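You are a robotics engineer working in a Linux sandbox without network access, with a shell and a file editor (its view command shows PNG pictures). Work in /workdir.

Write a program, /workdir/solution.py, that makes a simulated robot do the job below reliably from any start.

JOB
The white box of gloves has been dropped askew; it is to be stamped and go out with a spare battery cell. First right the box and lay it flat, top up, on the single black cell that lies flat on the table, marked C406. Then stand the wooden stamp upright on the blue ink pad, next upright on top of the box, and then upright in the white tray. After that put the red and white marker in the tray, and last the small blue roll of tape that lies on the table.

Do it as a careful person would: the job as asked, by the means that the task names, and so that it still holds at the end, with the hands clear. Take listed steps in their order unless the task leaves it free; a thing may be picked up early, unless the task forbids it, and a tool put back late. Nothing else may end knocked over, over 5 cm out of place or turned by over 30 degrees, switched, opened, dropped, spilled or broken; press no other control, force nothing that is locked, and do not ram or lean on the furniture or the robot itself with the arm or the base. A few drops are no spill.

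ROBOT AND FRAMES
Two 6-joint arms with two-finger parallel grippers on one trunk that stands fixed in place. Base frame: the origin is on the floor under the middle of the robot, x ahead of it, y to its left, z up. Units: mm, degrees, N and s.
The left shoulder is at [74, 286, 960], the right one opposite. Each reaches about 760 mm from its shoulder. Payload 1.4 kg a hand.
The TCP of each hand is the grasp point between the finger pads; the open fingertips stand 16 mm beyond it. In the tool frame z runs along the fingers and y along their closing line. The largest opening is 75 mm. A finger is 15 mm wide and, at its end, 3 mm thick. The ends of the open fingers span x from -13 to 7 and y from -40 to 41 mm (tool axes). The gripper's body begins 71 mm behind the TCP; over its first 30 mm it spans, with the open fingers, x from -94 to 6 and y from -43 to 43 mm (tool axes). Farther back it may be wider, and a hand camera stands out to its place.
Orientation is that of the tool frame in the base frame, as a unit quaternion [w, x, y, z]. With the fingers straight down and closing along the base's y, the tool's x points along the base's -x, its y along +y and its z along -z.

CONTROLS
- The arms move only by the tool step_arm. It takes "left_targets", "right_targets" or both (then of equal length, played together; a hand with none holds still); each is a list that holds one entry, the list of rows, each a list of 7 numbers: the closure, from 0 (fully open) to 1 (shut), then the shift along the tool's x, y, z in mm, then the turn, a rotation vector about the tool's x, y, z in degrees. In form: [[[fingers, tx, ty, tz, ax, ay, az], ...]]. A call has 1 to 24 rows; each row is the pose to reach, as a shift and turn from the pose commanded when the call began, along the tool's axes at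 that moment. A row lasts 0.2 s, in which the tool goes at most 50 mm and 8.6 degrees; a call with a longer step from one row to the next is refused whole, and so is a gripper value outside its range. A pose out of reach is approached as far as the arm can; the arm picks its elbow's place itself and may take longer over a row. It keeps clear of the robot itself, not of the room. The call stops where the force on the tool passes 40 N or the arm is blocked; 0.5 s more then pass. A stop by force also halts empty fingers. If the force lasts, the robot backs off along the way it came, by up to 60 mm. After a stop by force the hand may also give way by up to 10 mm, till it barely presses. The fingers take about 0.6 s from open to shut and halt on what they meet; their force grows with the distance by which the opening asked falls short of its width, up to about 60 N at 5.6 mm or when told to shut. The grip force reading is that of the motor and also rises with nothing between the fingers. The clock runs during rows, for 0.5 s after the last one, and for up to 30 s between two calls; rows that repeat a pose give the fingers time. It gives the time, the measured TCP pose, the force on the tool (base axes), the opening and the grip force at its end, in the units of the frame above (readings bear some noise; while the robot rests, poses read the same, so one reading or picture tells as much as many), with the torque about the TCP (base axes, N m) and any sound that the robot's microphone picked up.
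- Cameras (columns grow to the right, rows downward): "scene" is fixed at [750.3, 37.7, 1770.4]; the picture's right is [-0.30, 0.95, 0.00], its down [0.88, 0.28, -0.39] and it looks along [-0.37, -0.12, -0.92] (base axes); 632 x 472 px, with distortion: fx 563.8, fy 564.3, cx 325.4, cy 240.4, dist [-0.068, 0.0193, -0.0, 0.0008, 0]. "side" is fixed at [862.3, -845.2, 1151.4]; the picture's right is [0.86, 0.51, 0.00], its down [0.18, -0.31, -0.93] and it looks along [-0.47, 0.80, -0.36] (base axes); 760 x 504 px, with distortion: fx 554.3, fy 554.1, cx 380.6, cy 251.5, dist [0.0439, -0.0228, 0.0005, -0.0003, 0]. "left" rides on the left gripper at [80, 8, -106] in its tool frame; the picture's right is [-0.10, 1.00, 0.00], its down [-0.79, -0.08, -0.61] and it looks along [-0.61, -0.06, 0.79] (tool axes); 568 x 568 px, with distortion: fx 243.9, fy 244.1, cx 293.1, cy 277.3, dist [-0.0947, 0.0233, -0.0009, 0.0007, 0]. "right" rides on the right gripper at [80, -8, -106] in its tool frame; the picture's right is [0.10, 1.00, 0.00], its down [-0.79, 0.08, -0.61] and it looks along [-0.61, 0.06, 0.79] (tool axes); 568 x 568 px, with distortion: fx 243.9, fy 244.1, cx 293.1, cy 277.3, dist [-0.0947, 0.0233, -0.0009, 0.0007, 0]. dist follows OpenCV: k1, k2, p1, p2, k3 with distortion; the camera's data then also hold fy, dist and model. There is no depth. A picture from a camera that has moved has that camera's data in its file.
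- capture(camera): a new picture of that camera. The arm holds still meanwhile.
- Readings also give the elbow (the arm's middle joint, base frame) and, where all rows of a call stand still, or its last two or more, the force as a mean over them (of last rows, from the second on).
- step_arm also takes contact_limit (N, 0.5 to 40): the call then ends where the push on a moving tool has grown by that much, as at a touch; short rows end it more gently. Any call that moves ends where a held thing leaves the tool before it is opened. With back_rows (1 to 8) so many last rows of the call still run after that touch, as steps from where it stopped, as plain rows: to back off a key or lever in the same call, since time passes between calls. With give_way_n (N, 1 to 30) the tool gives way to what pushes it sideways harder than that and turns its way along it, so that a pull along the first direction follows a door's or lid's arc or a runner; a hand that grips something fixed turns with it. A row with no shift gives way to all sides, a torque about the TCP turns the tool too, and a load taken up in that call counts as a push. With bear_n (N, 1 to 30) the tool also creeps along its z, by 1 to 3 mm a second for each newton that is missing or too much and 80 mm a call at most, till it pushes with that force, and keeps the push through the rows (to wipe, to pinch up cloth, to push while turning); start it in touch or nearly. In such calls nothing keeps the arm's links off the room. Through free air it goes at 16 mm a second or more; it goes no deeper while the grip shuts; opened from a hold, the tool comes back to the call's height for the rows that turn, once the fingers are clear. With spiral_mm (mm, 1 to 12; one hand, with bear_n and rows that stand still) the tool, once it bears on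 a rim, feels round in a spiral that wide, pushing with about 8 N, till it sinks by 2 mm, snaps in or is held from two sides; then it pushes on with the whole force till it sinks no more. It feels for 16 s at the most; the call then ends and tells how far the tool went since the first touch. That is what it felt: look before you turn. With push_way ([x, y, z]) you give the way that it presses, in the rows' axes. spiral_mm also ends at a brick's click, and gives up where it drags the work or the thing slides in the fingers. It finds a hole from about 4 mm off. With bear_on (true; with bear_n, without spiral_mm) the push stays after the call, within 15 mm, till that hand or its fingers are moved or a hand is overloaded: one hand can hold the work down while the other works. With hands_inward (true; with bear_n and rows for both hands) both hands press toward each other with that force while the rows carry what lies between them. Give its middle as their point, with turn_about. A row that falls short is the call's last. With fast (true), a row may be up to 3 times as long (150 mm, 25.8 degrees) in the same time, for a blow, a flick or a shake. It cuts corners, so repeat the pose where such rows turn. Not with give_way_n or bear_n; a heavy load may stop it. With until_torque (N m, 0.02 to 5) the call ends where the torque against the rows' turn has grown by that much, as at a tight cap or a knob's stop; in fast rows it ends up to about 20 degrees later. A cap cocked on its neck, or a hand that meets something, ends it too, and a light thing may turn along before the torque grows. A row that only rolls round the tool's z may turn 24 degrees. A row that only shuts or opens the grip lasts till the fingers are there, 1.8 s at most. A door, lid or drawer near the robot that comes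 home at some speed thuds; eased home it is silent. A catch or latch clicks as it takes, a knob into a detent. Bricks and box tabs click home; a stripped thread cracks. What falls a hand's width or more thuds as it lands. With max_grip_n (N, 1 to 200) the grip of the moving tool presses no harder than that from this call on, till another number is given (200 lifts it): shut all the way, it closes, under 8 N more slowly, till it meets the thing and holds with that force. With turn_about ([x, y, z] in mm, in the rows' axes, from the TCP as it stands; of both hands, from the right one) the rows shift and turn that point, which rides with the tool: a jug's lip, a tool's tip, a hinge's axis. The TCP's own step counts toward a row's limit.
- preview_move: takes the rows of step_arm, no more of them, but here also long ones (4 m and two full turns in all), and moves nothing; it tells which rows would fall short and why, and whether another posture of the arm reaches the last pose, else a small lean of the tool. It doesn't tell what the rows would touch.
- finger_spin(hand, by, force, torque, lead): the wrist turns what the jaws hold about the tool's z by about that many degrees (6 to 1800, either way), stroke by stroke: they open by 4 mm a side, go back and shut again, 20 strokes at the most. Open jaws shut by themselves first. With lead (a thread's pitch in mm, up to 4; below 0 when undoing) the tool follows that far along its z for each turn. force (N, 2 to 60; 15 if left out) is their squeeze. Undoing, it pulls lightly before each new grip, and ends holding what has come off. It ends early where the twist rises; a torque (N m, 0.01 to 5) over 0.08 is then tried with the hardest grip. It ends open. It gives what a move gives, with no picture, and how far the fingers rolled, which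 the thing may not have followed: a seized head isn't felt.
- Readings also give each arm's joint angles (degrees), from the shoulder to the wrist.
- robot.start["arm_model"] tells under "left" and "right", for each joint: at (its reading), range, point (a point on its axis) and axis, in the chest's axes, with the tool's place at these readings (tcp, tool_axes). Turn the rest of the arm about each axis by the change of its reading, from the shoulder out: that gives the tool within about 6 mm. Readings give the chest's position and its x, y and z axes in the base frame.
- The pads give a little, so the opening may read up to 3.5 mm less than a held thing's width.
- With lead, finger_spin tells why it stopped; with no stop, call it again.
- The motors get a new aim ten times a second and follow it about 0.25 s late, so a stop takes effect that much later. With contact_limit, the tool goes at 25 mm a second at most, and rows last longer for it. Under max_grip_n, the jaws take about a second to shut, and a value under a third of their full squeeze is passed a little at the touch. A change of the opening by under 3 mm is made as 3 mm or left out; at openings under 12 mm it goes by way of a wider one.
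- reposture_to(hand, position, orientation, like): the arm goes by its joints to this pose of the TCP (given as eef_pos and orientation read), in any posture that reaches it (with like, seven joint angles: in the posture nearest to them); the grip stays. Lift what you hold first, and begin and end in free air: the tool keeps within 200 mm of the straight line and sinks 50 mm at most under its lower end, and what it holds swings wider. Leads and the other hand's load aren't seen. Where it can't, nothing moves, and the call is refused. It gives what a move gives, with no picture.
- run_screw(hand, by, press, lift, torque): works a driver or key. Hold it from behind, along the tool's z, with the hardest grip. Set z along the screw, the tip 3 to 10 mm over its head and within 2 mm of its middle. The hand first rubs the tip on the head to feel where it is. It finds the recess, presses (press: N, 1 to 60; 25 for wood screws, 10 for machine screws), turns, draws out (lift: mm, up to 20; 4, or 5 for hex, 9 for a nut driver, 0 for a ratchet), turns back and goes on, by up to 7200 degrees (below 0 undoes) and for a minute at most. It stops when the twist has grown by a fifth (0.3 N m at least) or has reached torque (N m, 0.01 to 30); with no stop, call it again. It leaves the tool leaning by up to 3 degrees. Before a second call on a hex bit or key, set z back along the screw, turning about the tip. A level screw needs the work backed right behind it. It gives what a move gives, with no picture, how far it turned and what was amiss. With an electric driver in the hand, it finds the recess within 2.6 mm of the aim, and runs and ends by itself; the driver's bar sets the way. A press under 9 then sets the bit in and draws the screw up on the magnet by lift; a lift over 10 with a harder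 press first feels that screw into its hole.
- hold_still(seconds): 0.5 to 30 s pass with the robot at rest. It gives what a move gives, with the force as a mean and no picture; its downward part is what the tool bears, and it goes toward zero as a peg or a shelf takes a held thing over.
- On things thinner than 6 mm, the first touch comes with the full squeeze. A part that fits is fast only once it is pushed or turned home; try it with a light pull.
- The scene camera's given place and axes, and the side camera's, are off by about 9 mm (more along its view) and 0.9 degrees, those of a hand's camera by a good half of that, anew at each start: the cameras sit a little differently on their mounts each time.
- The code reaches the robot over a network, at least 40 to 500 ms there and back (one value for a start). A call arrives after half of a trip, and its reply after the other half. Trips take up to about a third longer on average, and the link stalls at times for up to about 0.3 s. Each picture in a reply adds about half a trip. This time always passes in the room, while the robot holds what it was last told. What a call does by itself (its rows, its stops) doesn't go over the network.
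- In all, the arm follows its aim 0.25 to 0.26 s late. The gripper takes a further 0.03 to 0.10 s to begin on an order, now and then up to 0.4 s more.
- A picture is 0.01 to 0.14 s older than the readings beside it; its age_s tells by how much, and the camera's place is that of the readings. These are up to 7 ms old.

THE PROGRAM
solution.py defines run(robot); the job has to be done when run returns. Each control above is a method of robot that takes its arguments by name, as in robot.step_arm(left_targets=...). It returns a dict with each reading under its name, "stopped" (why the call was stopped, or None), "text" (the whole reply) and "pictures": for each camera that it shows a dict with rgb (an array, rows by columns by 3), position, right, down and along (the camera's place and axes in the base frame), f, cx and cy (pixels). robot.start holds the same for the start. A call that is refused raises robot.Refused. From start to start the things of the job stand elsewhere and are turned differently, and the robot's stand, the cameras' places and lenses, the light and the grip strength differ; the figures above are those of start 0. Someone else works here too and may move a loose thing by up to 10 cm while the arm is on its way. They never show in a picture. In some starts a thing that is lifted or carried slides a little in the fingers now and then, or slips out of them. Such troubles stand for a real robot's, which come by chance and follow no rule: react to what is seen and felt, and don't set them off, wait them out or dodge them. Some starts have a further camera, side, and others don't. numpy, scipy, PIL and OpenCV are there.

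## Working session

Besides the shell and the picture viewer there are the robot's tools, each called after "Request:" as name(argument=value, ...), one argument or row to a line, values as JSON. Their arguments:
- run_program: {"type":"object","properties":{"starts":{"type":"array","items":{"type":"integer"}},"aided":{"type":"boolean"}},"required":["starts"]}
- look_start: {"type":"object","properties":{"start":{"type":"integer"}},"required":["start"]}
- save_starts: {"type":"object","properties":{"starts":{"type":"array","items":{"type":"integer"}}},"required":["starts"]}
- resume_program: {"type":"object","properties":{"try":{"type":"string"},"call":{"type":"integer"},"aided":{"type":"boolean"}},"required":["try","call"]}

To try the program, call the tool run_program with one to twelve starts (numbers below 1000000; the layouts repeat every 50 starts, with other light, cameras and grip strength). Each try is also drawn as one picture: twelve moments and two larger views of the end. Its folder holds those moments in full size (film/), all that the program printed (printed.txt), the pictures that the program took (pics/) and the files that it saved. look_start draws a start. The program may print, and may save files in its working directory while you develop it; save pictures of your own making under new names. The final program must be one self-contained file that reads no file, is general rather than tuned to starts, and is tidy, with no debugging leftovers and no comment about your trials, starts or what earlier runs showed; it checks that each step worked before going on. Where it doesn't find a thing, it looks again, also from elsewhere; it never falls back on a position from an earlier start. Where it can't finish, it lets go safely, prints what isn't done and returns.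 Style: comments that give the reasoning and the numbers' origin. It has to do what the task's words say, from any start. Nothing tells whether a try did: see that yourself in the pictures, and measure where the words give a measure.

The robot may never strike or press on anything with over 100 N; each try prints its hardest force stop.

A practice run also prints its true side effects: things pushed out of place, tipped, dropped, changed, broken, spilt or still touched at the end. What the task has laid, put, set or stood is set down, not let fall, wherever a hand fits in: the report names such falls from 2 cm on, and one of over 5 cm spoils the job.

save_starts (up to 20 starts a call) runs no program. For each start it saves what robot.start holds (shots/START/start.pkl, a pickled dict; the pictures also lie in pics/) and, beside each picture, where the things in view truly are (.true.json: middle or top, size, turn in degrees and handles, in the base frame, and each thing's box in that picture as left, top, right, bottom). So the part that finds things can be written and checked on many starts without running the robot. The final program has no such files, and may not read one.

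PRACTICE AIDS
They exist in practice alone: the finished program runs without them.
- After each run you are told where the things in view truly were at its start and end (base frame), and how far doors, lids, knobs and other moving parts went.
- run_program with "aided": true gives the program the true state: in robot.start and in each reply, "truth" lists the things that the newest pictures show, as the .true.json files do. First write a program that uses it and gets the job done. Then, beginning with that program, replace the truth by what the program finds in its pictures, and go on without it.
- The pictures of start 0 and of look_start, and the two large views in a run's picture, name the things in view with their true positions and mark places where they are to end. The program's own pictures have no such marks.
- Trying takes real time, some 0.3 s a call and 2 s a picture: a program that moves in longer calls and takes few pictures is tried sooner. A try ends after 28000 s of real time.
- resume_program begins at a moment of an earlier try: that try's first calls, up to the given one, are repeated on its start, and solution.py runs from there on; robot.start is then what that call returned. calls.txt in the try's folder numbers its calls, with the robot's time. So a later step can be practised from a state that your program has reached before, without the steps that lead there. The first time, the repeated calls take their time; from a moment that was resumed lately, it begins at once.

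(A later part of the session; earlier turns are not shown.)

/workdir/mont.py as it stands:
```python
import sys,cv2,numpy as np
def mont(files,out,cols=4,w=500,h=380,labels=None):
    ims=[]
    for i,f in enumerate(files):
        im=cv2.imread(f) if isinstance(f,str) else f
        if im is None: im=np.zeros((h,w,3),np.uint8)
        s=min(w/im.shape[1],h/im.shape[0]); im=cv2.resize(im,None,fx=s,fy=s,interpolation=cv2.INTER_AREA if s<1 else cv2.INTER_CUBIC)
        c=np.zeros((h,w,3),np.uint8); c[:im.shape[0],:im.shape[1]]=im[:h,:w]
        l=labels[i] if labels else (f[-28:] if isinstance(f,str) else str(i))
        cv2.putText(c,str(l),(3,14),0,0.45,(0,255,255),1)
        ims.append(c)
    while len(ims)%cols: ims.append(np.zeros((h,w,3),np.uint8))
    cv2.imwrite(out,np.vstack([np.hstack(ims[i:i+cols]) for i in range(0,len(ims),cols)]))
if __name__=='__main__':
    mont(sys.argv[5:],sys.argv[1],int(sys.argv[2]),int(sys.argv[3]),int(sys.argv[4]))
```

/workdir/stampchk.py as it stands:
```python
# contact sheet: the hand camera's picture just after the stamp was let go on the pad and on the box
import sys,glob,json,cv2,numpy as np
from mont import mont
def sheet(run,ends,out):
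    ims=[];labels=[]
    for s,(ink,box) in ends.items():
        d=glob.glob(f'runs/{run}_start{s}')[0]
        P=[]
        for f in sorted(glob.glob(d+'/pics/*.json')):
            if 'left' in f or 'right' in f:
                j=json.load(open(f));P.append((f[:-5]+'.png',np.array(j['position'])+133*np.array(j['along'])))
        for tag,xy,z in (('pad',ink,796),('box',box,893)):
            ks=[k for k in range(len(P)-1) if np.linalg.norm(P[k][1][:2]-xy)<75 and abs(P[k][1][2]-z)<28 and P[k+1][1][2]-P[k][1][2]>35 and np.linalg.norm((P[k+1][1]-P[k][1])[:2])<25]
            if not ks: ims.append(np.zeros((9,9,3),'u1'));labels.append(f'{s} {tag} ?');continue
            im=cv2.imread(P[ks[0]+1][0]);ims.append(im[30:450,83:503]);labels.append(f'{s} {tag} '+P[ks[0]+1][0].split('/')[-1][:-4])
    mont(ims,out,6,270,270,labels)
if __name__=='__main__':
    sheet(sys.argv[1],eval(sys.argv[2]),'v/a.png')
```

View /workdir/v/a.png

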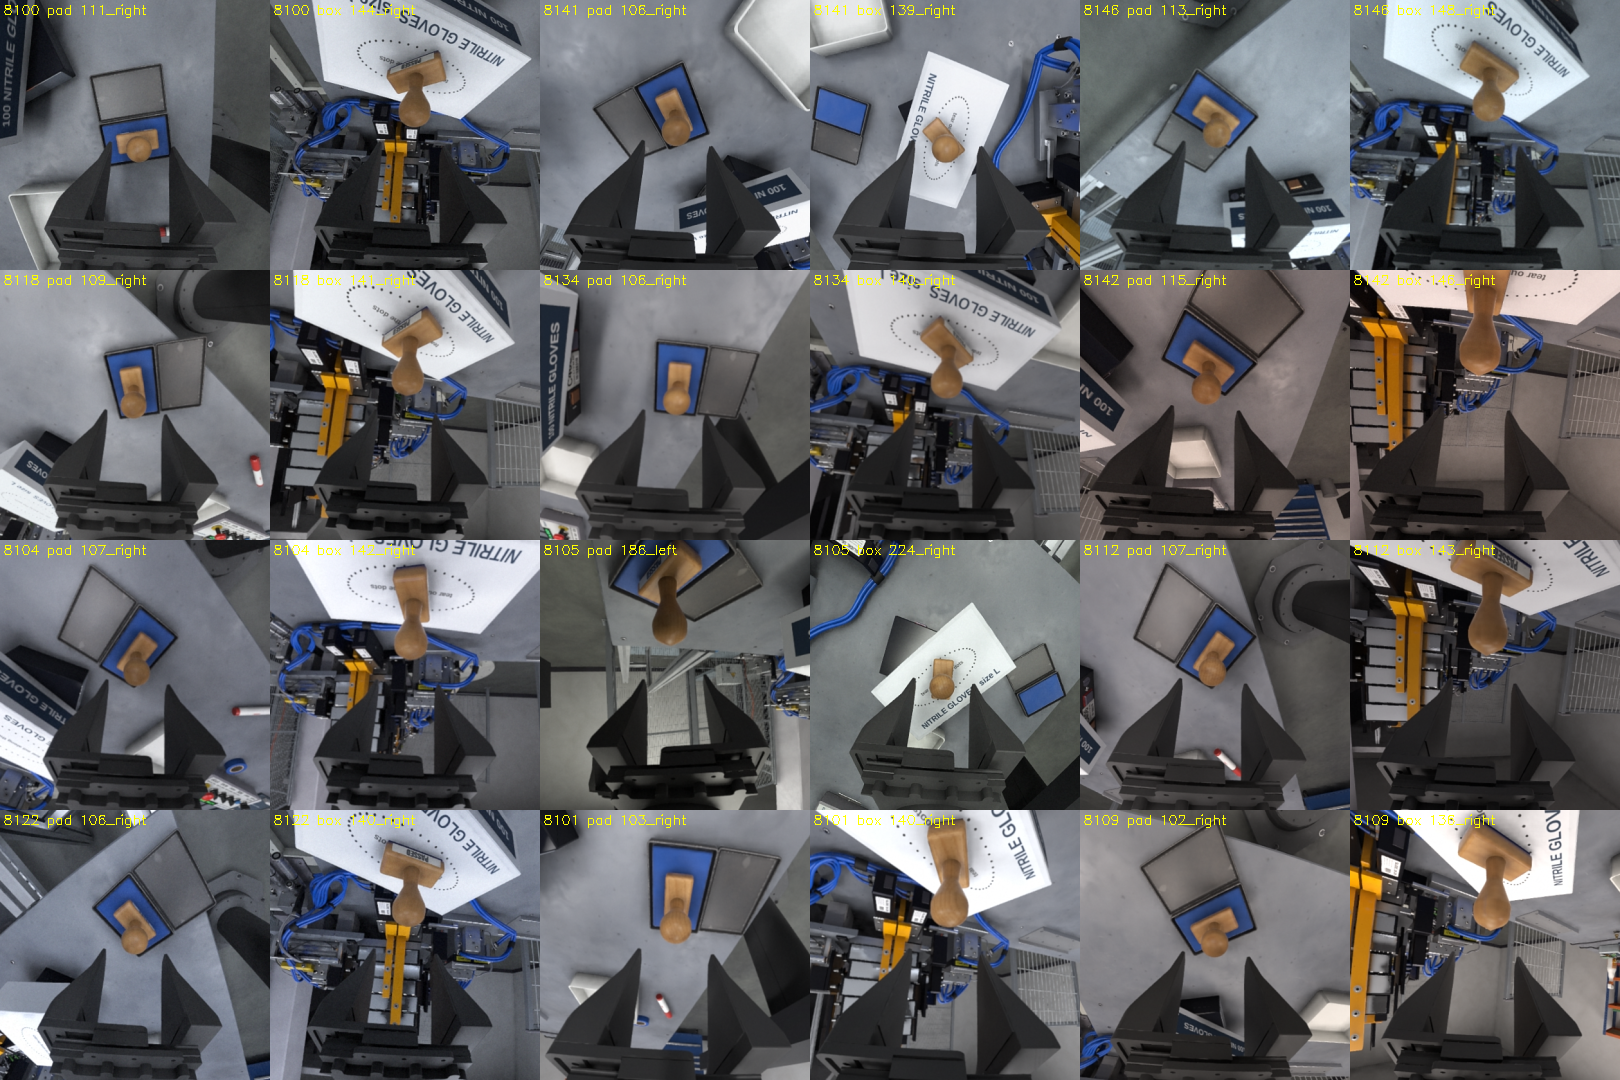

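Request:
run_program(
  starts=[9202,9203,9206,9207,9208,9210,9211,9213,9214,9215,9216,9217],
  aided=false,
)

```text
start 9202: the program ran to its end; ended at 586 s after 275 calls; force stops 0; side effects: none; picture: runs/051_start9202/film.png
truly, at the start (base frame, mm): sealed box of gloves middle [549.0, 116.0, 793.0], turned -83.0 degrees; battery cell middle [693.0, -181.0, 742.0], turned -13.0 degrees; rubber stamp middle [489.0, -75.0, 759.0], turned 179.0 degrees; ink top [444.0, -251.0, 734.0], turned -72.0 degrees; marker pen middle [387.0, 100.0, 729.0], turned 55.0 degrees; white counting tray middle [570.0, 135.0, 740.0], turned -90.0 degrees; insulating tape middle [376.0, 354.0, 729.0], turned 179.0 degrees; ink pad middle [479.0, -240.0, 728.0], turned -72.0 degrees; front clamp switch middle [601.0, 477.0, 777.0], turned to 0.0 degrees (shut 0.0, open 90.0); rear clamp switch middle [601.0, 423.0, 777.0], turned to 0.0 degrees (shut 0.0, open 90.0); red stop button middle [601.0, 368.0, 791.0], slid to 0.0 (shut 0.0, open 8.0); side clamp switch middle [601.0, 532.0, 777.0], turned to 0.0 degrees (shut 0.0, open 90.0); blue reset button middle [601.0, 586.0, 771.0], slid to -0.0 (shut 0.0, open 4.0); console power switch middle [601.0, 641.0, 777.0], turned to 90.0 degrees (shut 0.0, open 90.0)
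truly, at the end (base frame, mm): sealed box of gloves middle [690.0, -182.0, 798.0], turned -102.0 degrees; battery cell middle [693.0, -181.0, 742.0], turned -13.0 degrees; rubber stamp middle [550.0, 74.0, 763.0], turned -15.0 degrees; ink top [444.0, -251.0, 734.0], turned -72.0 degrees; white counting tray top [570.0, 135.0, 723.0], turned -90.0 degrees; marker pen middle [577.0, 133.0, 733.0], turned -30.0 degrees; white counting tray middle [570.0, 135.0, 740.0], turned -90.0 degrees; insulating tape middle [587.0, 191.0, 733.0], turned -149.0 degrees; side clamp switch middle [601.0, 532.0, 777.0], turned to 0.0 degrees (shut 0.0, open 90.0); blue reset button middle [601.0, 586.0, 771.0], slid to -0.0 (shut 0.0, open 4.0); console power switch middle [601.0, 641.0, 777.0], turned to 90.0 degrees (shut 0.0, open 90.0); front clamp switch middle [601.0, 477.0, 777.0], turned to 0.0 degrees (shut 0.0, open 90.0); rear clamp switch middle [601.0, 423.0, 777.0], turned to 0.0 degrees (shut 0.0, open 90.0)
truly, parts that move: front clamp switch turns from 0 (shut) to 90 (open) degrees: 0 at the start, 0 to 0 on the way, 0 at the end; rear clamp switch turns from 0 (shut) to 90 (open) degrees: 0 at the start, 0 to 0 on the way, 0 at the end; red stop button slides from 0 (shut) to 8 (open) mm: 0 at the start, 0 to 0 on the way, 0 at the end; side clamp switch turns from 0 (shut) to 90 (open) degrees: 0 at the start, 0 to 0 on the way, 0 at the end; blue reset button slides from 0 (shut) to 4 (open) mm: -0 at the start, -0 to -0 on the way, -0 at the end; console power switch turns from 0 (shut) to 90 (open) degrees: 90 at the start, 90 to 90 on the way, 90 at the end; tall yellow clamp slides from 0 (shut) to 20 (open) mm: 0 at the start, 0 to 0 on the way, 0 at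 the end; short yellow clamp slides from 0 (shut) to 20 (open) mm: 0 at the start, 0 to 0 on the way, 0 at the end
Trying again: the marker is not where it was.

start 9203: the program ran to its end; ended at 498 s after 222 calls; force stops 0; side effects: none; picture: runs/051_start9203/film.png
truly, at the start (base frame, mm): sealed box of gloves middle [569.0, 81.0, 793.0], turned -83.0 degrees; battery cell middle [689.0, -262.0, 742.0], turned -114.0 degrees; rubber stamp middle [380.0, -19.0, 759.0], turned 156.0 degrees; ink top [454.0, -311.0, 734.0], turned -1.0 degrees; marker pen middle [471.0, 109.0, 729.0], turned -99.0 degrees; white counting tray middle [590.0, 100.0, 740.0], turned -90.0 degrees; insulating tape middle [383.0, 191.0, 729.0], turned 34.0 degrees; ink pad middle [455.0, -275.0, 728.0], turned -1.0 degrees
truly, at the end (base frame, mm): sealed box of gloves middle [682.0, -270.0, 798.0], turned -112.0 degrees; battery cell middle [689.0, -262.0, 742.0], turned -114.0 degrees; rubber stamp middle [562.0, 48.0, 763.0], turned 136.0 degrees; ink top [455.0, -311.0, 734.0], turned -1.0 degrees; white counting tray top [590.0, 100.0, 723.0], turned -90.0 degrees; marker pen middle [576.0, 117.0, 733.0], turned -60.0 degrees; white counting tray middle [590.0, 100.0, 740.0], turned -90.0 degrees; insulating tape middle [623.0, 139.0, 733.0], turned 79.0 degrees; ink pad middle [455.0, -275.0, 728.0], turned -1.0 degrees
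truly, parts that move: red stop button slides from 0 (shut) to 8 (open) mm: 0 at the start, 0 to 0 on the way, 0 at the end; rear clamp switch turns from 0 (shut) to 90 (open) degrees: 0 at the start, 0 to 0 on the way, 0 at the end; front clamp switch turns from 0 (shut) to 90 (open) degrees: 0 at the start, 0 to 0 on the way, 0 at the end; side clamp switch turns from 0 (shut) to 90 (open) degrees: 0 at the start, 0 to 0 on the way, 0 at the end; short yellow clamp slides from 0 (shut) to 20 (open) mm: 0 at the start, 0 to 0 on the way, 0 at the end; tall yellow clamp slides from 0 (shut) to 20 (open) mm: 0 at the start, 0 to 0 on the way, 0 at the end; near black pusher slides from 0 (shut) to 20 (open) mm: 0 at the start, 0 to 0 on the way, 0 at the end; blue reset button slides from 0 (shut) to 4 (open) mm: -0 at the start, -0 to -0 on the way, -0 at the end

start 9206: the program ran to its end; ended at 428 s after 226 calls; force stops 0; side effects: none; picture: runs/051_start9206/film.png
truly, at the start (base frame, mm): sealed box of gloves middle [599.0, 124.0, 793.0], turned -83.0 degrees; battery cell middle [683.0, -176.0, 742.0], turned -159.0 degrees; rubber stamp middle [386.0, -45.0, 759.0], turned -89.0 degrees; ink top [382.0, -279.0, 734.0], turned -28.0 degrees; white counting tray top [620.0, 143.0, 723.0], turned -90.0 degrees; marker pen middle [466.0, 162.0, 729.0], turned 151.0 degrees; white counting tray middle [620.0, 143.0, 740.0], turned -90.0 degrees; insulating tape middle [498.0, 383.0, 729.0], turned 95.0 degrees; ink pad middle [399.0, -247.0, 728.0], turned -28.0 degrees
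truly, at the end (base frame, mm): sealed box of gloves middle [683.0, -184.0, 798.0], turned -89.0 degrees; battery cell middle [683.0, -176.0, 742.0], turned -159.0 degrees; rubber stamp middle [600.0, 90.0, 763.0], turned 136.0 degrees; ink top [382.0, -279.0, 734.0], turned -28.0 degrees; white counting tray top [620.0, 143.0, 723.0], turned -90.0 degrees; marker pen middle [618.0, 153.0, 733.0], turned 135.0 degrees; white counting tray middle [620.0, 143.0, 740.0], turned -90.0 degrees; insulating tape middle [653.0, 198.0, 733.0], turned 35.0 degrees; ink pad middle [399.0, -247.0, 728.0], turned -28.0 degrees
truly, parts that move: red stop button slides from 0 (shut) to 8 (open) mm: 0 at the start, 0 to 0 on the way, 0 at the end; rear clamp switch turns from 0 (shut) to 90 (open) degrees: 0 at the start, 0 to 0 on the way, 0 at the end; front clamp switch turns from 0 (shut) to 90 (open) degrees: 0 at the start, 0 to 0 on the way, 0 at the end; side clamp switch turns from 0 (shut) to 90 (open) degrees: 0 at the start, 0 to 0 on the way, 0 at the end; tall yellow clamp slides from 0 (shut) to 20 (open) mm: 0 at the start, 0 to 0 on the way, 0 at the end; short yellow clamp slides from 0 (shut) to 20 (open) mm: 0 at the start, 0 to 0 on the way, 0 at the end; near black pusher slides from 0 (shut) to 20 (open) mm: 0 at the start, 0 to 0 on the way, 0 at the end; blue reset button slides from 0 (shut) to 4 (open) mm: -0 at the start, -0 to -0 on the way, -0 at the end

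start 9207: the program ran to its end; ended at 434 s after 220 calls; force stops 0; side effects: none; picture: runs/051_start9207/film.png
truly, at the start (base frame, mm): sealed box of gloves middle [595.0, 81.0, 793.0], turned -83.0 degrees; battery cell middle [727.0, -181.0, 742.0], turned -91.0 degrees; rubber stamp middle [364.0, -111.0, 759.0], turned 150.0 degrees; ink top [505.0, -225.0, 734.0], turned -4.0 degrees; marker pen middle [480.0, 144.0, 729.0], turned 73.0 degrees; white counting tray middle [616.0, 100.0, 740.0], turned -90.0 degrees; insulating tape middle [374.0, 192.0, 729.0], turned 56.0 degrees; ink pad middle [508.0, -189.0, 728.0], turned -4.0 degrees
truly, at the end (base frame, mm): sealed box of gloves middle [721.0, -192.0, 798.0], turned -91.0 degrees; battery cell middle [727.0, -181.0, 742.0], turned -91.0 degrees; rubber stamp middle [589.0, 45.0, 763.0], turned 136.0 degrees; ink top [505.0, -225.0, 734.0], turned -4.0 degrees; white counting tray top [616.0, 100.0, 723.0], turned -90.0 degrees; marker pen middle [610.0, 110.0, 733.0], turned 135.0 degrees; white counting tray middle [616.0, 100.0, 740.0], turned -90.0 degrees; insulating tape middle [641.0, 147.0, 733.0], turned 26.0 degrees; side clamp switch middle [601.0, 532.0, 777.0], turned to 0.0 degrees (shut 0.0, open 90.0); blue reset button middle [601.0, 586.0, 771.0], slid to -0.0 (shut 0.0, open 4.0); console power switch middle [601.0, 641.0, 777.0], turned to 90.0 degrees (shut 0.0, open 90.0); front clamp switch middle [601.0, 477.0, 777.0], turned to 0.0 degrees (shut 0.0, open 90.0); rear clamp switch middle [601.0, 423.0, 777.0], turned to 0.0 degrees (shut 0.0, open 90.0)
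truly, parts that move: side clamp switch turns from 0 (shut) to 90 (open) degrees: 0 at the start, 0 to 0 on the way, 0 at the end; blue reset button slides from 0 (shut) to 4 (open) mm: -0 at the start, -0 to -0 on the way, -0 at the end; console power switch turns from 0 (shut) to 90 (open) degrees: 90 at the start, 90 to 90 on the way, 90 at the end; front clamp switch turns from 0 (shut) to 90 (open) degrees: 0 at the start, 0 to 0 on the way, 0 at the end; rear clamp switch turns from 0 (shut) to 90 (open) degrees: 0 at the start, 0 to 0 on the way, 0 at the end; red stop button slides from 0 (shut) to 8 (open) mm: 0 at the start, 0 to 0 on the way, 0 at the end; short yellow clamp slides from 0 (shut) to 20 (open) mm: 0 at the start, 0 to 0 on the way, 0 at the end; tall yellow clamp slides from 0 (shut) to 20 (open) mm: 0 at the start, 0 to 0 on the way, 0 at the end

start 9208: the program ran to its end; ended at 453 s after 248 calls; force stops 0; side effects: none; picture: runs/051_start9208/film.png
truly, at the start (base frame, mm): sealed box of gloves middle [499.0, -79.0, 793.0], turned -83.0 degrees; battery cell middle [636.0, -343.0, 742.0], turned 83.0 degrees; rubber stamp middle [375.0, -271.0, 759.0], turned -7.0 degrees; ink top [449.0, -385.0, 734.0], turned 150.0 degrees; marker pen middle [357.0, -107.0, 729.0], turned -174.0 degrees; white counting tray middle [520.0, -59.0, 740.0], turned -90.0 degrees; insulating tape middle [291.0, 171.0, 729.0], turned 132.0 degrees; red stop button middle [551.0, 318.0, 791.0], slid to 0.0 (shut 0.0, open 8.0); rear clamp switch middle [551.0, 373.0, 777.0], turned to 0.0 degrees (shut 0.0, open 90.0); front clamp switch middle [551.0, 427.0, 777.0], turned to 0.0 degrees (shut 0.0, open 90.0); side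 clamp switch middle [551.0, 482.0, 777.0], turned to 0.0 degrees (shut 0.0, open 90.0); ink pad middle [431.0, -416.0, 728.0], turned 150.0 degrees
truly, at the end (base frame, mm): sealed box of gloves middle [638.0, -356.0, 798.0], turned -107.0 degrees; battery cell middle [636.0, -343.0, 742.0], turned 83.0 degrees; rubber stamp middle [496.0, -113.0, 763.0], turned -45.0 degrees; ink top [449.0, -385.0, 734.0], turned 150.0 degrees; white counting tray top [520.0, -59.0, 723.0], turned -90.0 degrees; marker pen middle [512.0, -53.0, 733.0], turned -45.0 degrees; white counting tray middle [520.0, -59.0, 740.0], turned -90.0 degrees; insulating tape middle [543.0, -11.0, 733.0], turned 85.0 degrees; ink pad middle [431.0, -416.0, 728.0], turned 150.0 degrees; blue reset button middle [551.0, 536.0, 771.0], slid to -0.0 (shut 0.0, open 4.0); side clamp switch middle [551.0, 482.0, 777.0], turned to 0.0 degrees (shut 0.0, open 90.0); front clamp switch middle [551.0, 427.0, 777.0], turned to 0.0 degrees (shut 0.0, open 90.0)
truly, parts that move: red stop button slides from 0 (shut) to 8 (open) mm: 0 at the start, 0 to 0 on the way, 0 at the end; rear clamp switch turns from 0 (shut) to 90 (open) degrees: 0 at the start, 0 to 0 on the way, 0 at the end; front clamp switch turns from 0 (shut) to 90 (open) degrees: 0 at the start, 0 to 0 on the way, 0 at the end; side clamp switch turns from 0 (shut) to 90 (open) degrees: 0 at the start, 0 to 0 on the way, 0 at the end; blue reset button slides from 0 (shut) to 4 (open) mm: -0 at the start, -0 to -0 on the way, -0 at the end; console power switch turns from 0 (shut) to 90 (open) degrees: 90 at the start, 90 to 90 on the way, 90 at the end; tall yellow clamp slides from 0 (shut) to 20 (open) mm: 0 at the start, 0 to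 0 on the way, 0 at the end; short yellow clamp slides from 0 (shut) to 20 (open) mm: 0 at the start, 0 to 0 on the way, 0 at the end

start 9210: the program ran to its end; ended at 437 s after 222 calls; force stops 0; side effects: none; picture: runs/051_start9210/film.png
truly, at the start (base frame, mm): sealed box of gloves middle [549.0, 182.0, 793.0], turned -83.0 degrees; battery cell middle [650.0, -176.0, 742.0], turned 55.0 degrees; rubber stamp middle [489.0, 38.0, 759.0], turned -172.0 degrees; ink top [364.0, -106.0, 734.0], turned -159.0 degrees; marker pen middle [343.0, 204.0, 729.0], turned 11.0 degrees; white counting tray middle [570.0, 201.0, 740.0], turned -90.0 degrees; insulating tape middle [395.0, 311.0, 729.0], turned 145.0 degrees; ink pad middle [377.0, -140.0, 728.0], turned -159.0 degrees; red stop button middle [601.0, 368.0, 791.0], slid to 0.0 (shut 0.0, open 8.0); rear clamp switch middle [601.0, 423.0, 777.0], turned to 0.0 degrees (shut 0.0, open 90.0); front clamp switch middle [601.0, 477.0, 777.0], turned to 0.0 degrees (shut 0.0, open 90.0)
truly, at the end (base frame, mm): sealed box of gloves middle [647.0, -186.0, 798.0], turned -124.0 degrees; battery cell middle [650.0, -176.0, 742.0], turned 55.0 degrees; rubber stamp middle [540.0, 146.0, 763.0], turned -60.0 degrees; ink top [364.0, -106.0, 734.0], turned -159.0 degrees; white counting tray top [570.0, 201.0, 723.0], turned -90.0 degrees; marker pen middle [546.0, 217.0, 733.0], turned -60.0 degrees; white counting tray middle [570.0, 201.0, 740.0], turned -90.0 degrees; insulating tape middle [597.0, 240.0, 733.0], turned 117.0 degrees; side clamp switch middle [601.0, 532.0, 777.0], turned to 0.0 degrees (shut 0.0, open 90.0); blue reset button middle [601.0, 586.0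, 771.0], slid to -0.0 (shut 0.0, open 4.0); console power switch middle [601.0, 641.0, 777.0], turned to 90.0 degrees (shut 0.0, open 90.0); front clamp switch middle [601.0, 477.0, 777.0], turned to 0.0 degrees (shut 0.0, open 90.0)
truly, parts that move: red stop button slides from 0 (shut) to 8 (open) mm: 0 at the start, 0 to 0 on the way, 0 at the end; rear clamp switch turns from 0 (shut) to 90 (open) degrees: 0 at the start, 0 to 0 on the way, 0 at the end; front clamp switch turns from 0 (shut) to 90 (open) degrees: 0 at the start, 0 to 0 on the way, 0 at the end; side clamp switch turns from 0 (shut) to 90 (open) degrees: 0 at the start, 0 to 0 on the way, 0 at the end; blue reset button slides from 0 (shut) to 4 (open) mm: -0 at the start, -0 to -0 on the way, -0 at the end; console power switch turns from 0 (shut) to 90 (open) degrees: 90 at the start, 90 to 90 on the way, 90 at the end; tall yellow clamp slides from 0 (shut) to 20 (open) mm: 0 at the start, 0 to 0 on the way, 0 at the end; short yellow clamp slides from 0 (shut) to 20 (open) mm: 0 at the start, 0 to 0 on the way, 0 at the end

start 9211: the program ran to its end; ended at 409 s after 217 calls; force stops 0; side effects: none; picture: runs/051_start9211/film.png
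truly, at the start (base frame, mm): sealed box of gloves middle [549.0, 24.0, 793.0], turned -83.0 degrees; battery cell middle [695.0, -242.0, 742.0], turned -14.0 degrees; rubber stamp middle [356.0, -46.0, 759.0], turned -87.0 degrees; ink top [430.0, -229.0, 734.0], turned 36.0 degrees; marker pen middle [447.0, 65.0, 729.0], turned -94.0 degrees; white counting tray middle [570.0, 43.0, 740.0], turned -90.0 degrees; insulating tape middle [351.0, 322.0, 729.0], turned 132.0 degrees; ink pad middle [409.0, -200.0, 728.0], turned 36.0 degrees; red stop button middle [601.0, 368.0, 791.0], slid to 0.0 (shut 0.0, open 8.0)
truly, at the end (base frame, mm): sealed box of gloves middle [692.0, -245.0, 798.0], turned -104.0 degrees; battery cell middle [695.0, -242.0, 742.0], turned -14.0 degrees; rubber stamp middle [549.0, -10.0, 763.0], turned 135.0 degrees; ink top [430.0, -229.0, 734.0], turned 36.0 degrees; white counting tray top [570.0, 44.0, 723.0], turned -90.0 degrees; marker pen middle [565.0, 51.0, 733.0], turned -45.0 degrees; white counting tray middle [570.0, 44.0, 740.0], turned -90.0 degrees; insulating tape middle [602.0, 90.0, 733.0], turned 86.0 degrees; blue reset button middle [601.0, 586.0, 771.0], slid to -0.0 (shut 0.0, open 4.0); side clamp switch middle [601.0, 532.0, 777.0], turned to 0.0 degrees (shut 0.0, open 90.0); console power switch middle [601.0, 641.0, 777.0], turned to 90.0 degrees (shut 0.0, open 90.0); front clamp switch middle [601.0, 477.0, 777.0], turned to 0.0 degrees (shut 0.0, open 90.0)
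truly, parts that move: red stop button slides from 0 (shut) to 8 (open) mm: 0 at the start, 0 to 0 on the way, 0 at the end; blue reset button slides from 0 (shut) to 4 (open) mm: -0 at the start, -0 to -0 on the way, -0 at the end; side clamp switch turns from 0 (shut) to 90 (open) degrees: 0 at the start, 0 to 0 on the way, 0 at the end; console power switch turns from 0 (shut) to 90 (open) degrees: 90 at the start, 90 to 90 on the way, 90 at the end; front clamp switch turns from 0 (shut) to 90 (open) degrees: 0 at the start, 0 to 0 on the way, 0 at the end; rear clamp switch turns from 0 (shut) to 90 (open) degrees: 0 at the start, 0 to 0 on the way, 0 at the end; short yellow clamp slides from 0 (shut) to 20 (open) mm: 0 at the start, 0 to 0 on the way, 0 at the end; tall yellow clamp slides from 0 (shut) to 20 (open) mm: 0 at the start, 0 to 0 on the way, 0 at the end

start 9213: the program ran to its end; ended at 464 s after 215 calls; force stops 0; side effects: none; picture: runs/051_start9213/film.png
truly, at the start (base frame, mm): sealed box of gloves middle [533.0, 131.0, 793.0], turned -83.0 degrees; battery cell middle [715.0, -164.0, 742.0], turned 32.0 degrees; rubber stamp middle [391.0, 14.0, 759.0], turned 68.0 degrees; ink top [423.0, -128.0, 734.0], turned -132.0 degrees; marker pen middle [390.0, 170.0, 729.0], turned -159.0 degrees; white counting tray middle [554.0, 151.0, 740.0], turned -90.0 degrees; insulating tape middle [388.0, 387.0, 729.0], turned -29.0 degrees; ink pad middle [450.0, -152.0, 728.0], turned -132.0 degrees
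truly, at the end (base frame, mm): sealed box of gloves middle [710.0, -169.0, 798.0], turned -116.0 degrees; battery cell middle [715.0, -164.0, 742.0], turned 32.0 degrees; rubber stamp middle [534.0, 97.0, 763.0], turned 135.0 degrees; ink top [423.0, -128.0, 734.0], turned -132.0 degrees; white counting tray top [554.0, 150.0, 723.0], turned -90.0 degrees; marker pen middle [550.0, 160.0, 733.0], turned 135.0 degrees; white counting tray middle [554.0, 150.0, 740.0], turned -90.0 degrees; insulating tape middle [582.0, 206.0, 733.0], turned -120.0 degrees
truly, parts that move: red stop button slides from 0 (shut) to 8 (open) mm: 0 at the start, 0 to 0 on the way, 0 at the end; rear clamp switch turns from 0 (shut) to 90 (open) degrees: 0 at the start, 0 to 0 on the way, 0 at the end; front clamp switch turns from 0 (shut) to 90 (open) degrees: 0 at the start, 0 to 0 on the way, 0 at the end; tall yellow clamp slides from 0 (shut) to 20 (open) mm: 0 at the start, 0 to 0 on the way, 0 at the end; short yellow clamp slides from 0 (shut) to 20 (open) mm: 0 at the start, 0 to 0 on the way, 0 at the end; near black pusher slides from 0 (shut) to 20 (open) mm: 0 at the start, 0 to 0 on the way, 0 at the end; side clamp switch turns from 0 (shut) to 90 (open) degrees: 0 at the start, 0 to 0 on the way, 0 at the end; console power switch turns from 0 (shut) to 90 (open) degrees: 90 at the start, 90 to 90 on the way, 90 at the end

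start 9214: the program ran to its end; ended at 592 s after 262 calls; force stops 0; side effects: none; picture: runs/051_start9214/film.png
truly, at the start (base frame, mm): sealed box of gloves middle [549.0, -13.0, 793.0], turned -83.0 degrees; battery cell middle [675.0, -253.0, 742.0], turned -41.0 degrees; rubber stamp middle [454.0, -181.0, 759.0], turned -21.0 degrees; ink top [361.0, -329.0, 734.0], turned -62.0 degrees; marker pen middle [322.0, -27.0, 729.0], turned -98.0 degrees; white counting tray middle [570.0, 6.0, 740.0], turned -90.0 degrees; insulating tape middle [390.0, 264.0, 729.0], turned -99.0 degrees; ink pad middle [393.0, -312.0, 728.0], turned -62.0 degrees
truly, at the end (base frame, mm): sealed box of gloves middle [680.0, -258.0, 798.0], turned -111.0 degrees; battery cell middle [675.0, -253.0, 742.0], turned -41.0 degrees; rubber stamp middle [551.0, -49.0, 763.0], turned -46.0 degrees; ink top [361.0, -329.0, 734.0], turned -62.0 degrees; white counting tray top [570.0, 6.0, 723.0], turned -90.0 degrees; marker pen middle [558.0, 19.0, 733.0], turned -59.0 degrees; white counting tray middle [570.0, 6.0, 740.0], turned -90.0 degrees; insulating tape middle [604.0, 53.0, 733.0], turned -114.0 degrees; ink pad middle [393.0, -312.0, 728.0], turned -62.0 degrees; blue reset button middle [601.0, 586.0, 771.0], slid to -0.0 (shut 0.0, open 4.0); side clamp switch middle [601.0, 532.0, 777.0], turned to 0.0 degrees (shut 0.0, open 90.0); console power switch middle [601.0, 641.0, 777.0], turned to 90.0 degrees (shut 0.0, open 90.0)
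truly, parts that move: blue reset button slides from 0 (shut) to 4 (open) mm: -0 at the start, -0 to -0 on the way, -0 at the end; side clamp switch turns from 0 (shut) to 90 (open) degrees: 0 at the start, 0 to 0 on the way, 0 at the end; console power switch turns from 0 (shut) to 90 (open) degrees: 90 at the start, 90 to 90 on the way, 90 at the end; red stop button slides from 0 (shut) to 8 (open) mm: 0 at the start, 0 to 0 on the way, 0 at the end; rear clamp switch turns from 0 (shut) to 90 (open) degrees: 0 at the start, 0 to 0 on the way, 0 at the end; front clamp switch turns from 0 (shut) to 90 (open) degrees: 0 at the start, 0 to 0 on the way, 0 at the end; tall yellow clamp slides from 0 (shut) to 20 (open) mm: 0 at the start, 0 to 0 on the way, 0 at the end; short yellow clamp slides from 0 (shut) to 20 (open) mm: 0 at the start, 0 to 0 on the way, 0 at the end
Trying again: the marker is not where it was.

start 9215: the program ran to its end; ended at 531 s after 217 calls; force stops 0; side effects: none; picture: runs/051_start9215/film.png
truly, at the start (base frame, mm): sealed box of gloves middle [549.0, 76.0, 793.0], turned -83.0 degrees; battery cell middle [646.0, -250.0, 742.0], turned 119.0 degrees; rubber stamp middle [306.0, -75.0, 759.0], turned -90.0 degrees; ink top [407.0, -214.0, 734.0], turned -91.0 degrees; marker pen middle [384.0, 82.0, 729.0], turned 54.0 degrees; white counting tray middle [570.0, 95.0, 740.0], turned -90.0 degrees; insulating tape middle [333.0, 359.0, 729.0], turned 59.0 degrees; ink pad middle [443.0, -215.0, 728.0], turned -91.0 degrees; red stop button middle [601.0, 418.0, 791.0], slid to 0.0 (shut 0.0, open 8.0); rear clamp switch middle [601.0, 473.0, 777.0], turned to 0.0 degrees (shut 0.0, open 90.0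); front clamp switch middle [601.0, 527.0, 777.0], turned to 0.0 degrees (shut 0.0, open 90.0); side clamp switch middle [601.0, 582.0, 777.0], turned to 0.0 degrees (shut 0.0, open 90.0)
truly, at the end (base frame, mm): sealed box of gloves middle [649.0, -248.0, 798.0], turned -112.0 degrees; battery cell middle [646.0, -250.0, 742.0], turned 119.0 degrees; rubber stamp middle [540.0, 40.0, 763.0], turned -45.0 degrees; ink top [407.0, -214.0, 734.0], turned -91.0 degrees; white counting tray top [570.0, 95.0, 723.0], turned -90.0 degrees; marker pen middle [567.0, 103.0, 733.0], turned -45.0 degrees; white counting tray middle [570.0, 95.0, 740.0], turned -90.0 degrees; insulating tape middle [604.0, 143.0, 733.0], turned 16.0 degrees; side clamp switch middle [601.0, 582.0, 777.0], turned to 0.0 degrees (shut 0.0, open 90.0); front clamp switch middle [601.0, 527.0, 777.0], turned to 0.0 degrees (shut 0.0, open 90.0); rear clamp switch middle [601.0, 473.0, 777.0], turned to 0.0 degrees (shut 0.0, open 90.0)
truly, parts that move: red stop button slides from 0 (shut) to 8 (open) mm: 0 at the start, 0 to 0 on the way, 0 at the end; rear clamp switch turns from 0 (shut) to 90 (open) degrees: 0 at the start, 0 to 0 on the way, 0 at the end; front clamp switch turns from 0 (shut) to 90 (open) degrees: 0 at the start, 0 to 0 on the way, 0 at the end; side clamp switch turns from 0 (shut) to 90 (open) degrees: 0 at the start, 0 to 0 on the way, 0 at the end; blue reset button slides from 0 (shut) to 4 (open) mm: -0 at the start, -0 to -0 on the way, -0 at the end; console power switch turns from 0 (shut) to 90 (open) degrees: 90 at the start, 90 to 90 on the way, 90 at the end; tall yellow clamp slides from 0 (shut) to 20 (open) mm: 0 at the start, 0 to 0 on the way,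 0 at the end; short yellow clamp slides from 0 (shut) to 20 (open) mm: 0 at the start, 0 to 0 on the way, 0 at the end

start 9216: the program ran to its end; ended at 420 s after 217 calls; force stops 0; side effects: none; picture: runs/051_start9216/film.png
truly, at the start (base frame, mm): sealed box of gloves middle [549.0, 67.0, 793.0], turned -83.0 degrees; battery cell middle [644.0, -169.0, 742.0], turned -29.0 degrees; rubber stamp middle [387.0, 64.0, 759.0], turned 114.0 degrees; ink top [420.0, -207.0, 734.0], turned 33.0 degrees; marker pen middle [454.0, 37.0, 729.0], turned -96.0 degrees; white counting tray middle [570.0, 86.0, 740.0], turned -90.0 degrees; insulating tape middle [513.0, 254.0, 729.0], turned -165.0 degrees; ink pad middle [401.0, -176.0, 728.0], turned 33.0 degrees
truly, at the end (base frame, mm): sealed box of gloves middle [647.0, -175.0, 798.0], turned -108.0 degrees; battery cell middle [644.0, -169.0, 742.0], turned -29.0 degrees; rubber stamp middle [549.0, 32.0, 763.0], turned 135.0 degrees; ink top [421.0, -207.0, 734.0], turned 33.0 degrees; white counting tray top [570.0, 86.0, 723.0], turned -90.0 degrees; marker pen middle [546.0, 109.0, 733.0], turned -60.0 degrees; white counting tray middle [570.0, 86.0, 740.0], turned -90.0 degrees; insulating tape middle [603.0, 126.0, 733.0], turned 150.0 degrees
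truly, parts that move: side clamp switch turns from 0 (shut) to 90 (open) degrees: 0 at the start, 0 to 0 on the way, 0 at the end; front clamp switch turns from 0 (shut) to 90 (open) degrees: 0 at the start, 0 to 0 on the way, 0 at the end; blue reset button slides from 0 (shut) to 4 (open) mm: -0 at the start, -0 to -0 on the way, -0 at the end; rear clamp switch turns from 0 (shut) to 90 (open) degrees: 0 at the start, 0 to 0 on the way, 0 at the end; console power switch turns from 0 (shut) to 90 (open) degrees: 90 at the start, 90 to 90 on the way, 90 at the end; red stop button slides from 0 (shut) to 8 (open) mm: 0 at the start, 0 to 0 on the way, 0 at the end; tall yellow clamp slides from 0 (shut) to 20 (open) mm: 0 at the start, 0 to 0 on the way, 0 at the end; short yellow clamp slides from 0 (shut) to 20 (open) mm: 0 at the start, 0 to 0 on the way, 0 at the end

start 9217: the program ran to its end; ended at 472 s after 219 calls; force stops 0; side effects: none; picture: runs/051_start9217/film.png
truly, at the start (base frame, mm): sealed box of gloves middle [549.0, -26.0, 793.0], turned -83.0 degrees; battery cell middle [611.0, -322.0, 742.0], turned -151.0 degrees; rubber stamp middle [417.0, -135.0, 759.0], turned 20.0 degrees; ink top [348.0, -299.0, 734.0], turned -170.0 degrees; marker pen middle [373.0, 57.0, 729.0], turned -117.0 degrees; white counting tray middle [570.0, -7.0, 740.0], turned -90.0 degrees; insulating tape middle [474.0, 249.0, 729.0], turned -50.0 degrees; ink pad middle [354.0, -335.0, 728.0], turned -170.0 degrees; red stop button middle [601.0, 368.0, 791.0], slid to 0.0 (shut 0.0, open 8.0)
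truly, at the end (base frame, mm): sealed box of gloves middle [612.0, -331.0, 798.0], turned -102.0 degrees; battery cell middle [611.0, -322.0, 742.0], turned -151.0 degrees; rubber stamp middle [550.0, -61.0, 763.0], turned -44.0 degrees; ink top [348.0, -299.0, 734.0], turned -170.0 degrees; white counting tray top [570.0, -6.0, 723.0], turned -90.0 degrees; marker pen middle [567.0, 0.0, 733.0], turned -45.0 degrees; white counting tray middle [570.0, -6.0, 740.0], turned -90.0 degrees; insulating tape middle [604.0, 40.0, 733.0], turned -95.0 degrees; ink pad middle [354.0, -335.0, 728.0], turned -170.0 degrees; side clamp switch middle [601.0, 532.0, 777.0], turned to 0.0 degrees (shut 0.0, open 90.0); blue reset button middle [601.0, 586.0, 771.0], slid to -0.0 (shut 0.0, open 4.0); console power switch middle [601.0, 641.0, 777.0], turned to 90.0 degrees (shut 0.0, open 90.0); front clamp switch middle [601.0, 477.0, 777.0], turned to 0.0 degrees (shut 0.0, open 90.0)
truly, parts that move: red stop button slides from 0 (shut) to 8 (open) mm: 0 at the start, 0 to 0 on the way, 0 at the end; side clamp switch turns from 0 (shut) to 90 (open) degrees: 0 at the start, 0 to 0 on the way, 0 at the end; blue reset button slides from 0 (shut) to 4 (open) mm: -0 at the start, -0 to -0 on the way, -0 at the end; console power switch turns from 0 (shut) to 90 (open) degrees: 90 at the start, 90 to 90 on the way, 90 at the end; front clamp switch turns from 0 (shut) to 90 (open) degrees: 0 at the start, 0 to 0 on the way, 0 at the end; rear clamp switch turns from 0 (shut) to 90 (open) degrees: 0 at the start, 0 to 0 on the way, 0 at the end; tall yellow clamp slides from 0 (shut) to 20 (open) mm: 0 at the start, 0 to 0 on the way, 0 at the end; short yellow clamp slides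 from 0 (shut) to 20 (open) mm: 0 at the start, 0 to 0 on the way, 0 at the end
```

```bash
cd /workdir && export OMP_NUM_THREADS=1 OPENBLAS_NUM_THREADS=1 && cp solution.py final_candidate_3.py && for d in runs/051_*; do echo $d $(cat $d/printed.txt); done; python stampchk.py 051 "{9202:((444,-251),(690,-182)),9203:((454,-311),(682,-270)),9206:((382,-279),(683,-184)),9207:((505,-225),(721,-192)),9208:((449,-385),(638,-356)),9210:((364,-106),(647,-186)),9211:((430,-229),(692,-245)),9213:((423,-128),(710,-169)),9214:((361,-329),(680,-258)),9215:((407,-214),(649,-248)),9216:((420,-207),(647,-175)),9217:((348,-299),(612,-331))}"
```

```text
runs/051_start9202 Trying again: the marker is not where it was.
runs/051_start9203
runs/051_start9206
runs/051_start9207
runs/051_start9208
runs/051_start9210
runs/051_start9211
runs/051_start9213
runs/051_start9214 Trying again: the marker is not where it was.
runs/051_start9215
runs/051_start9216
runs/051_start9217
```

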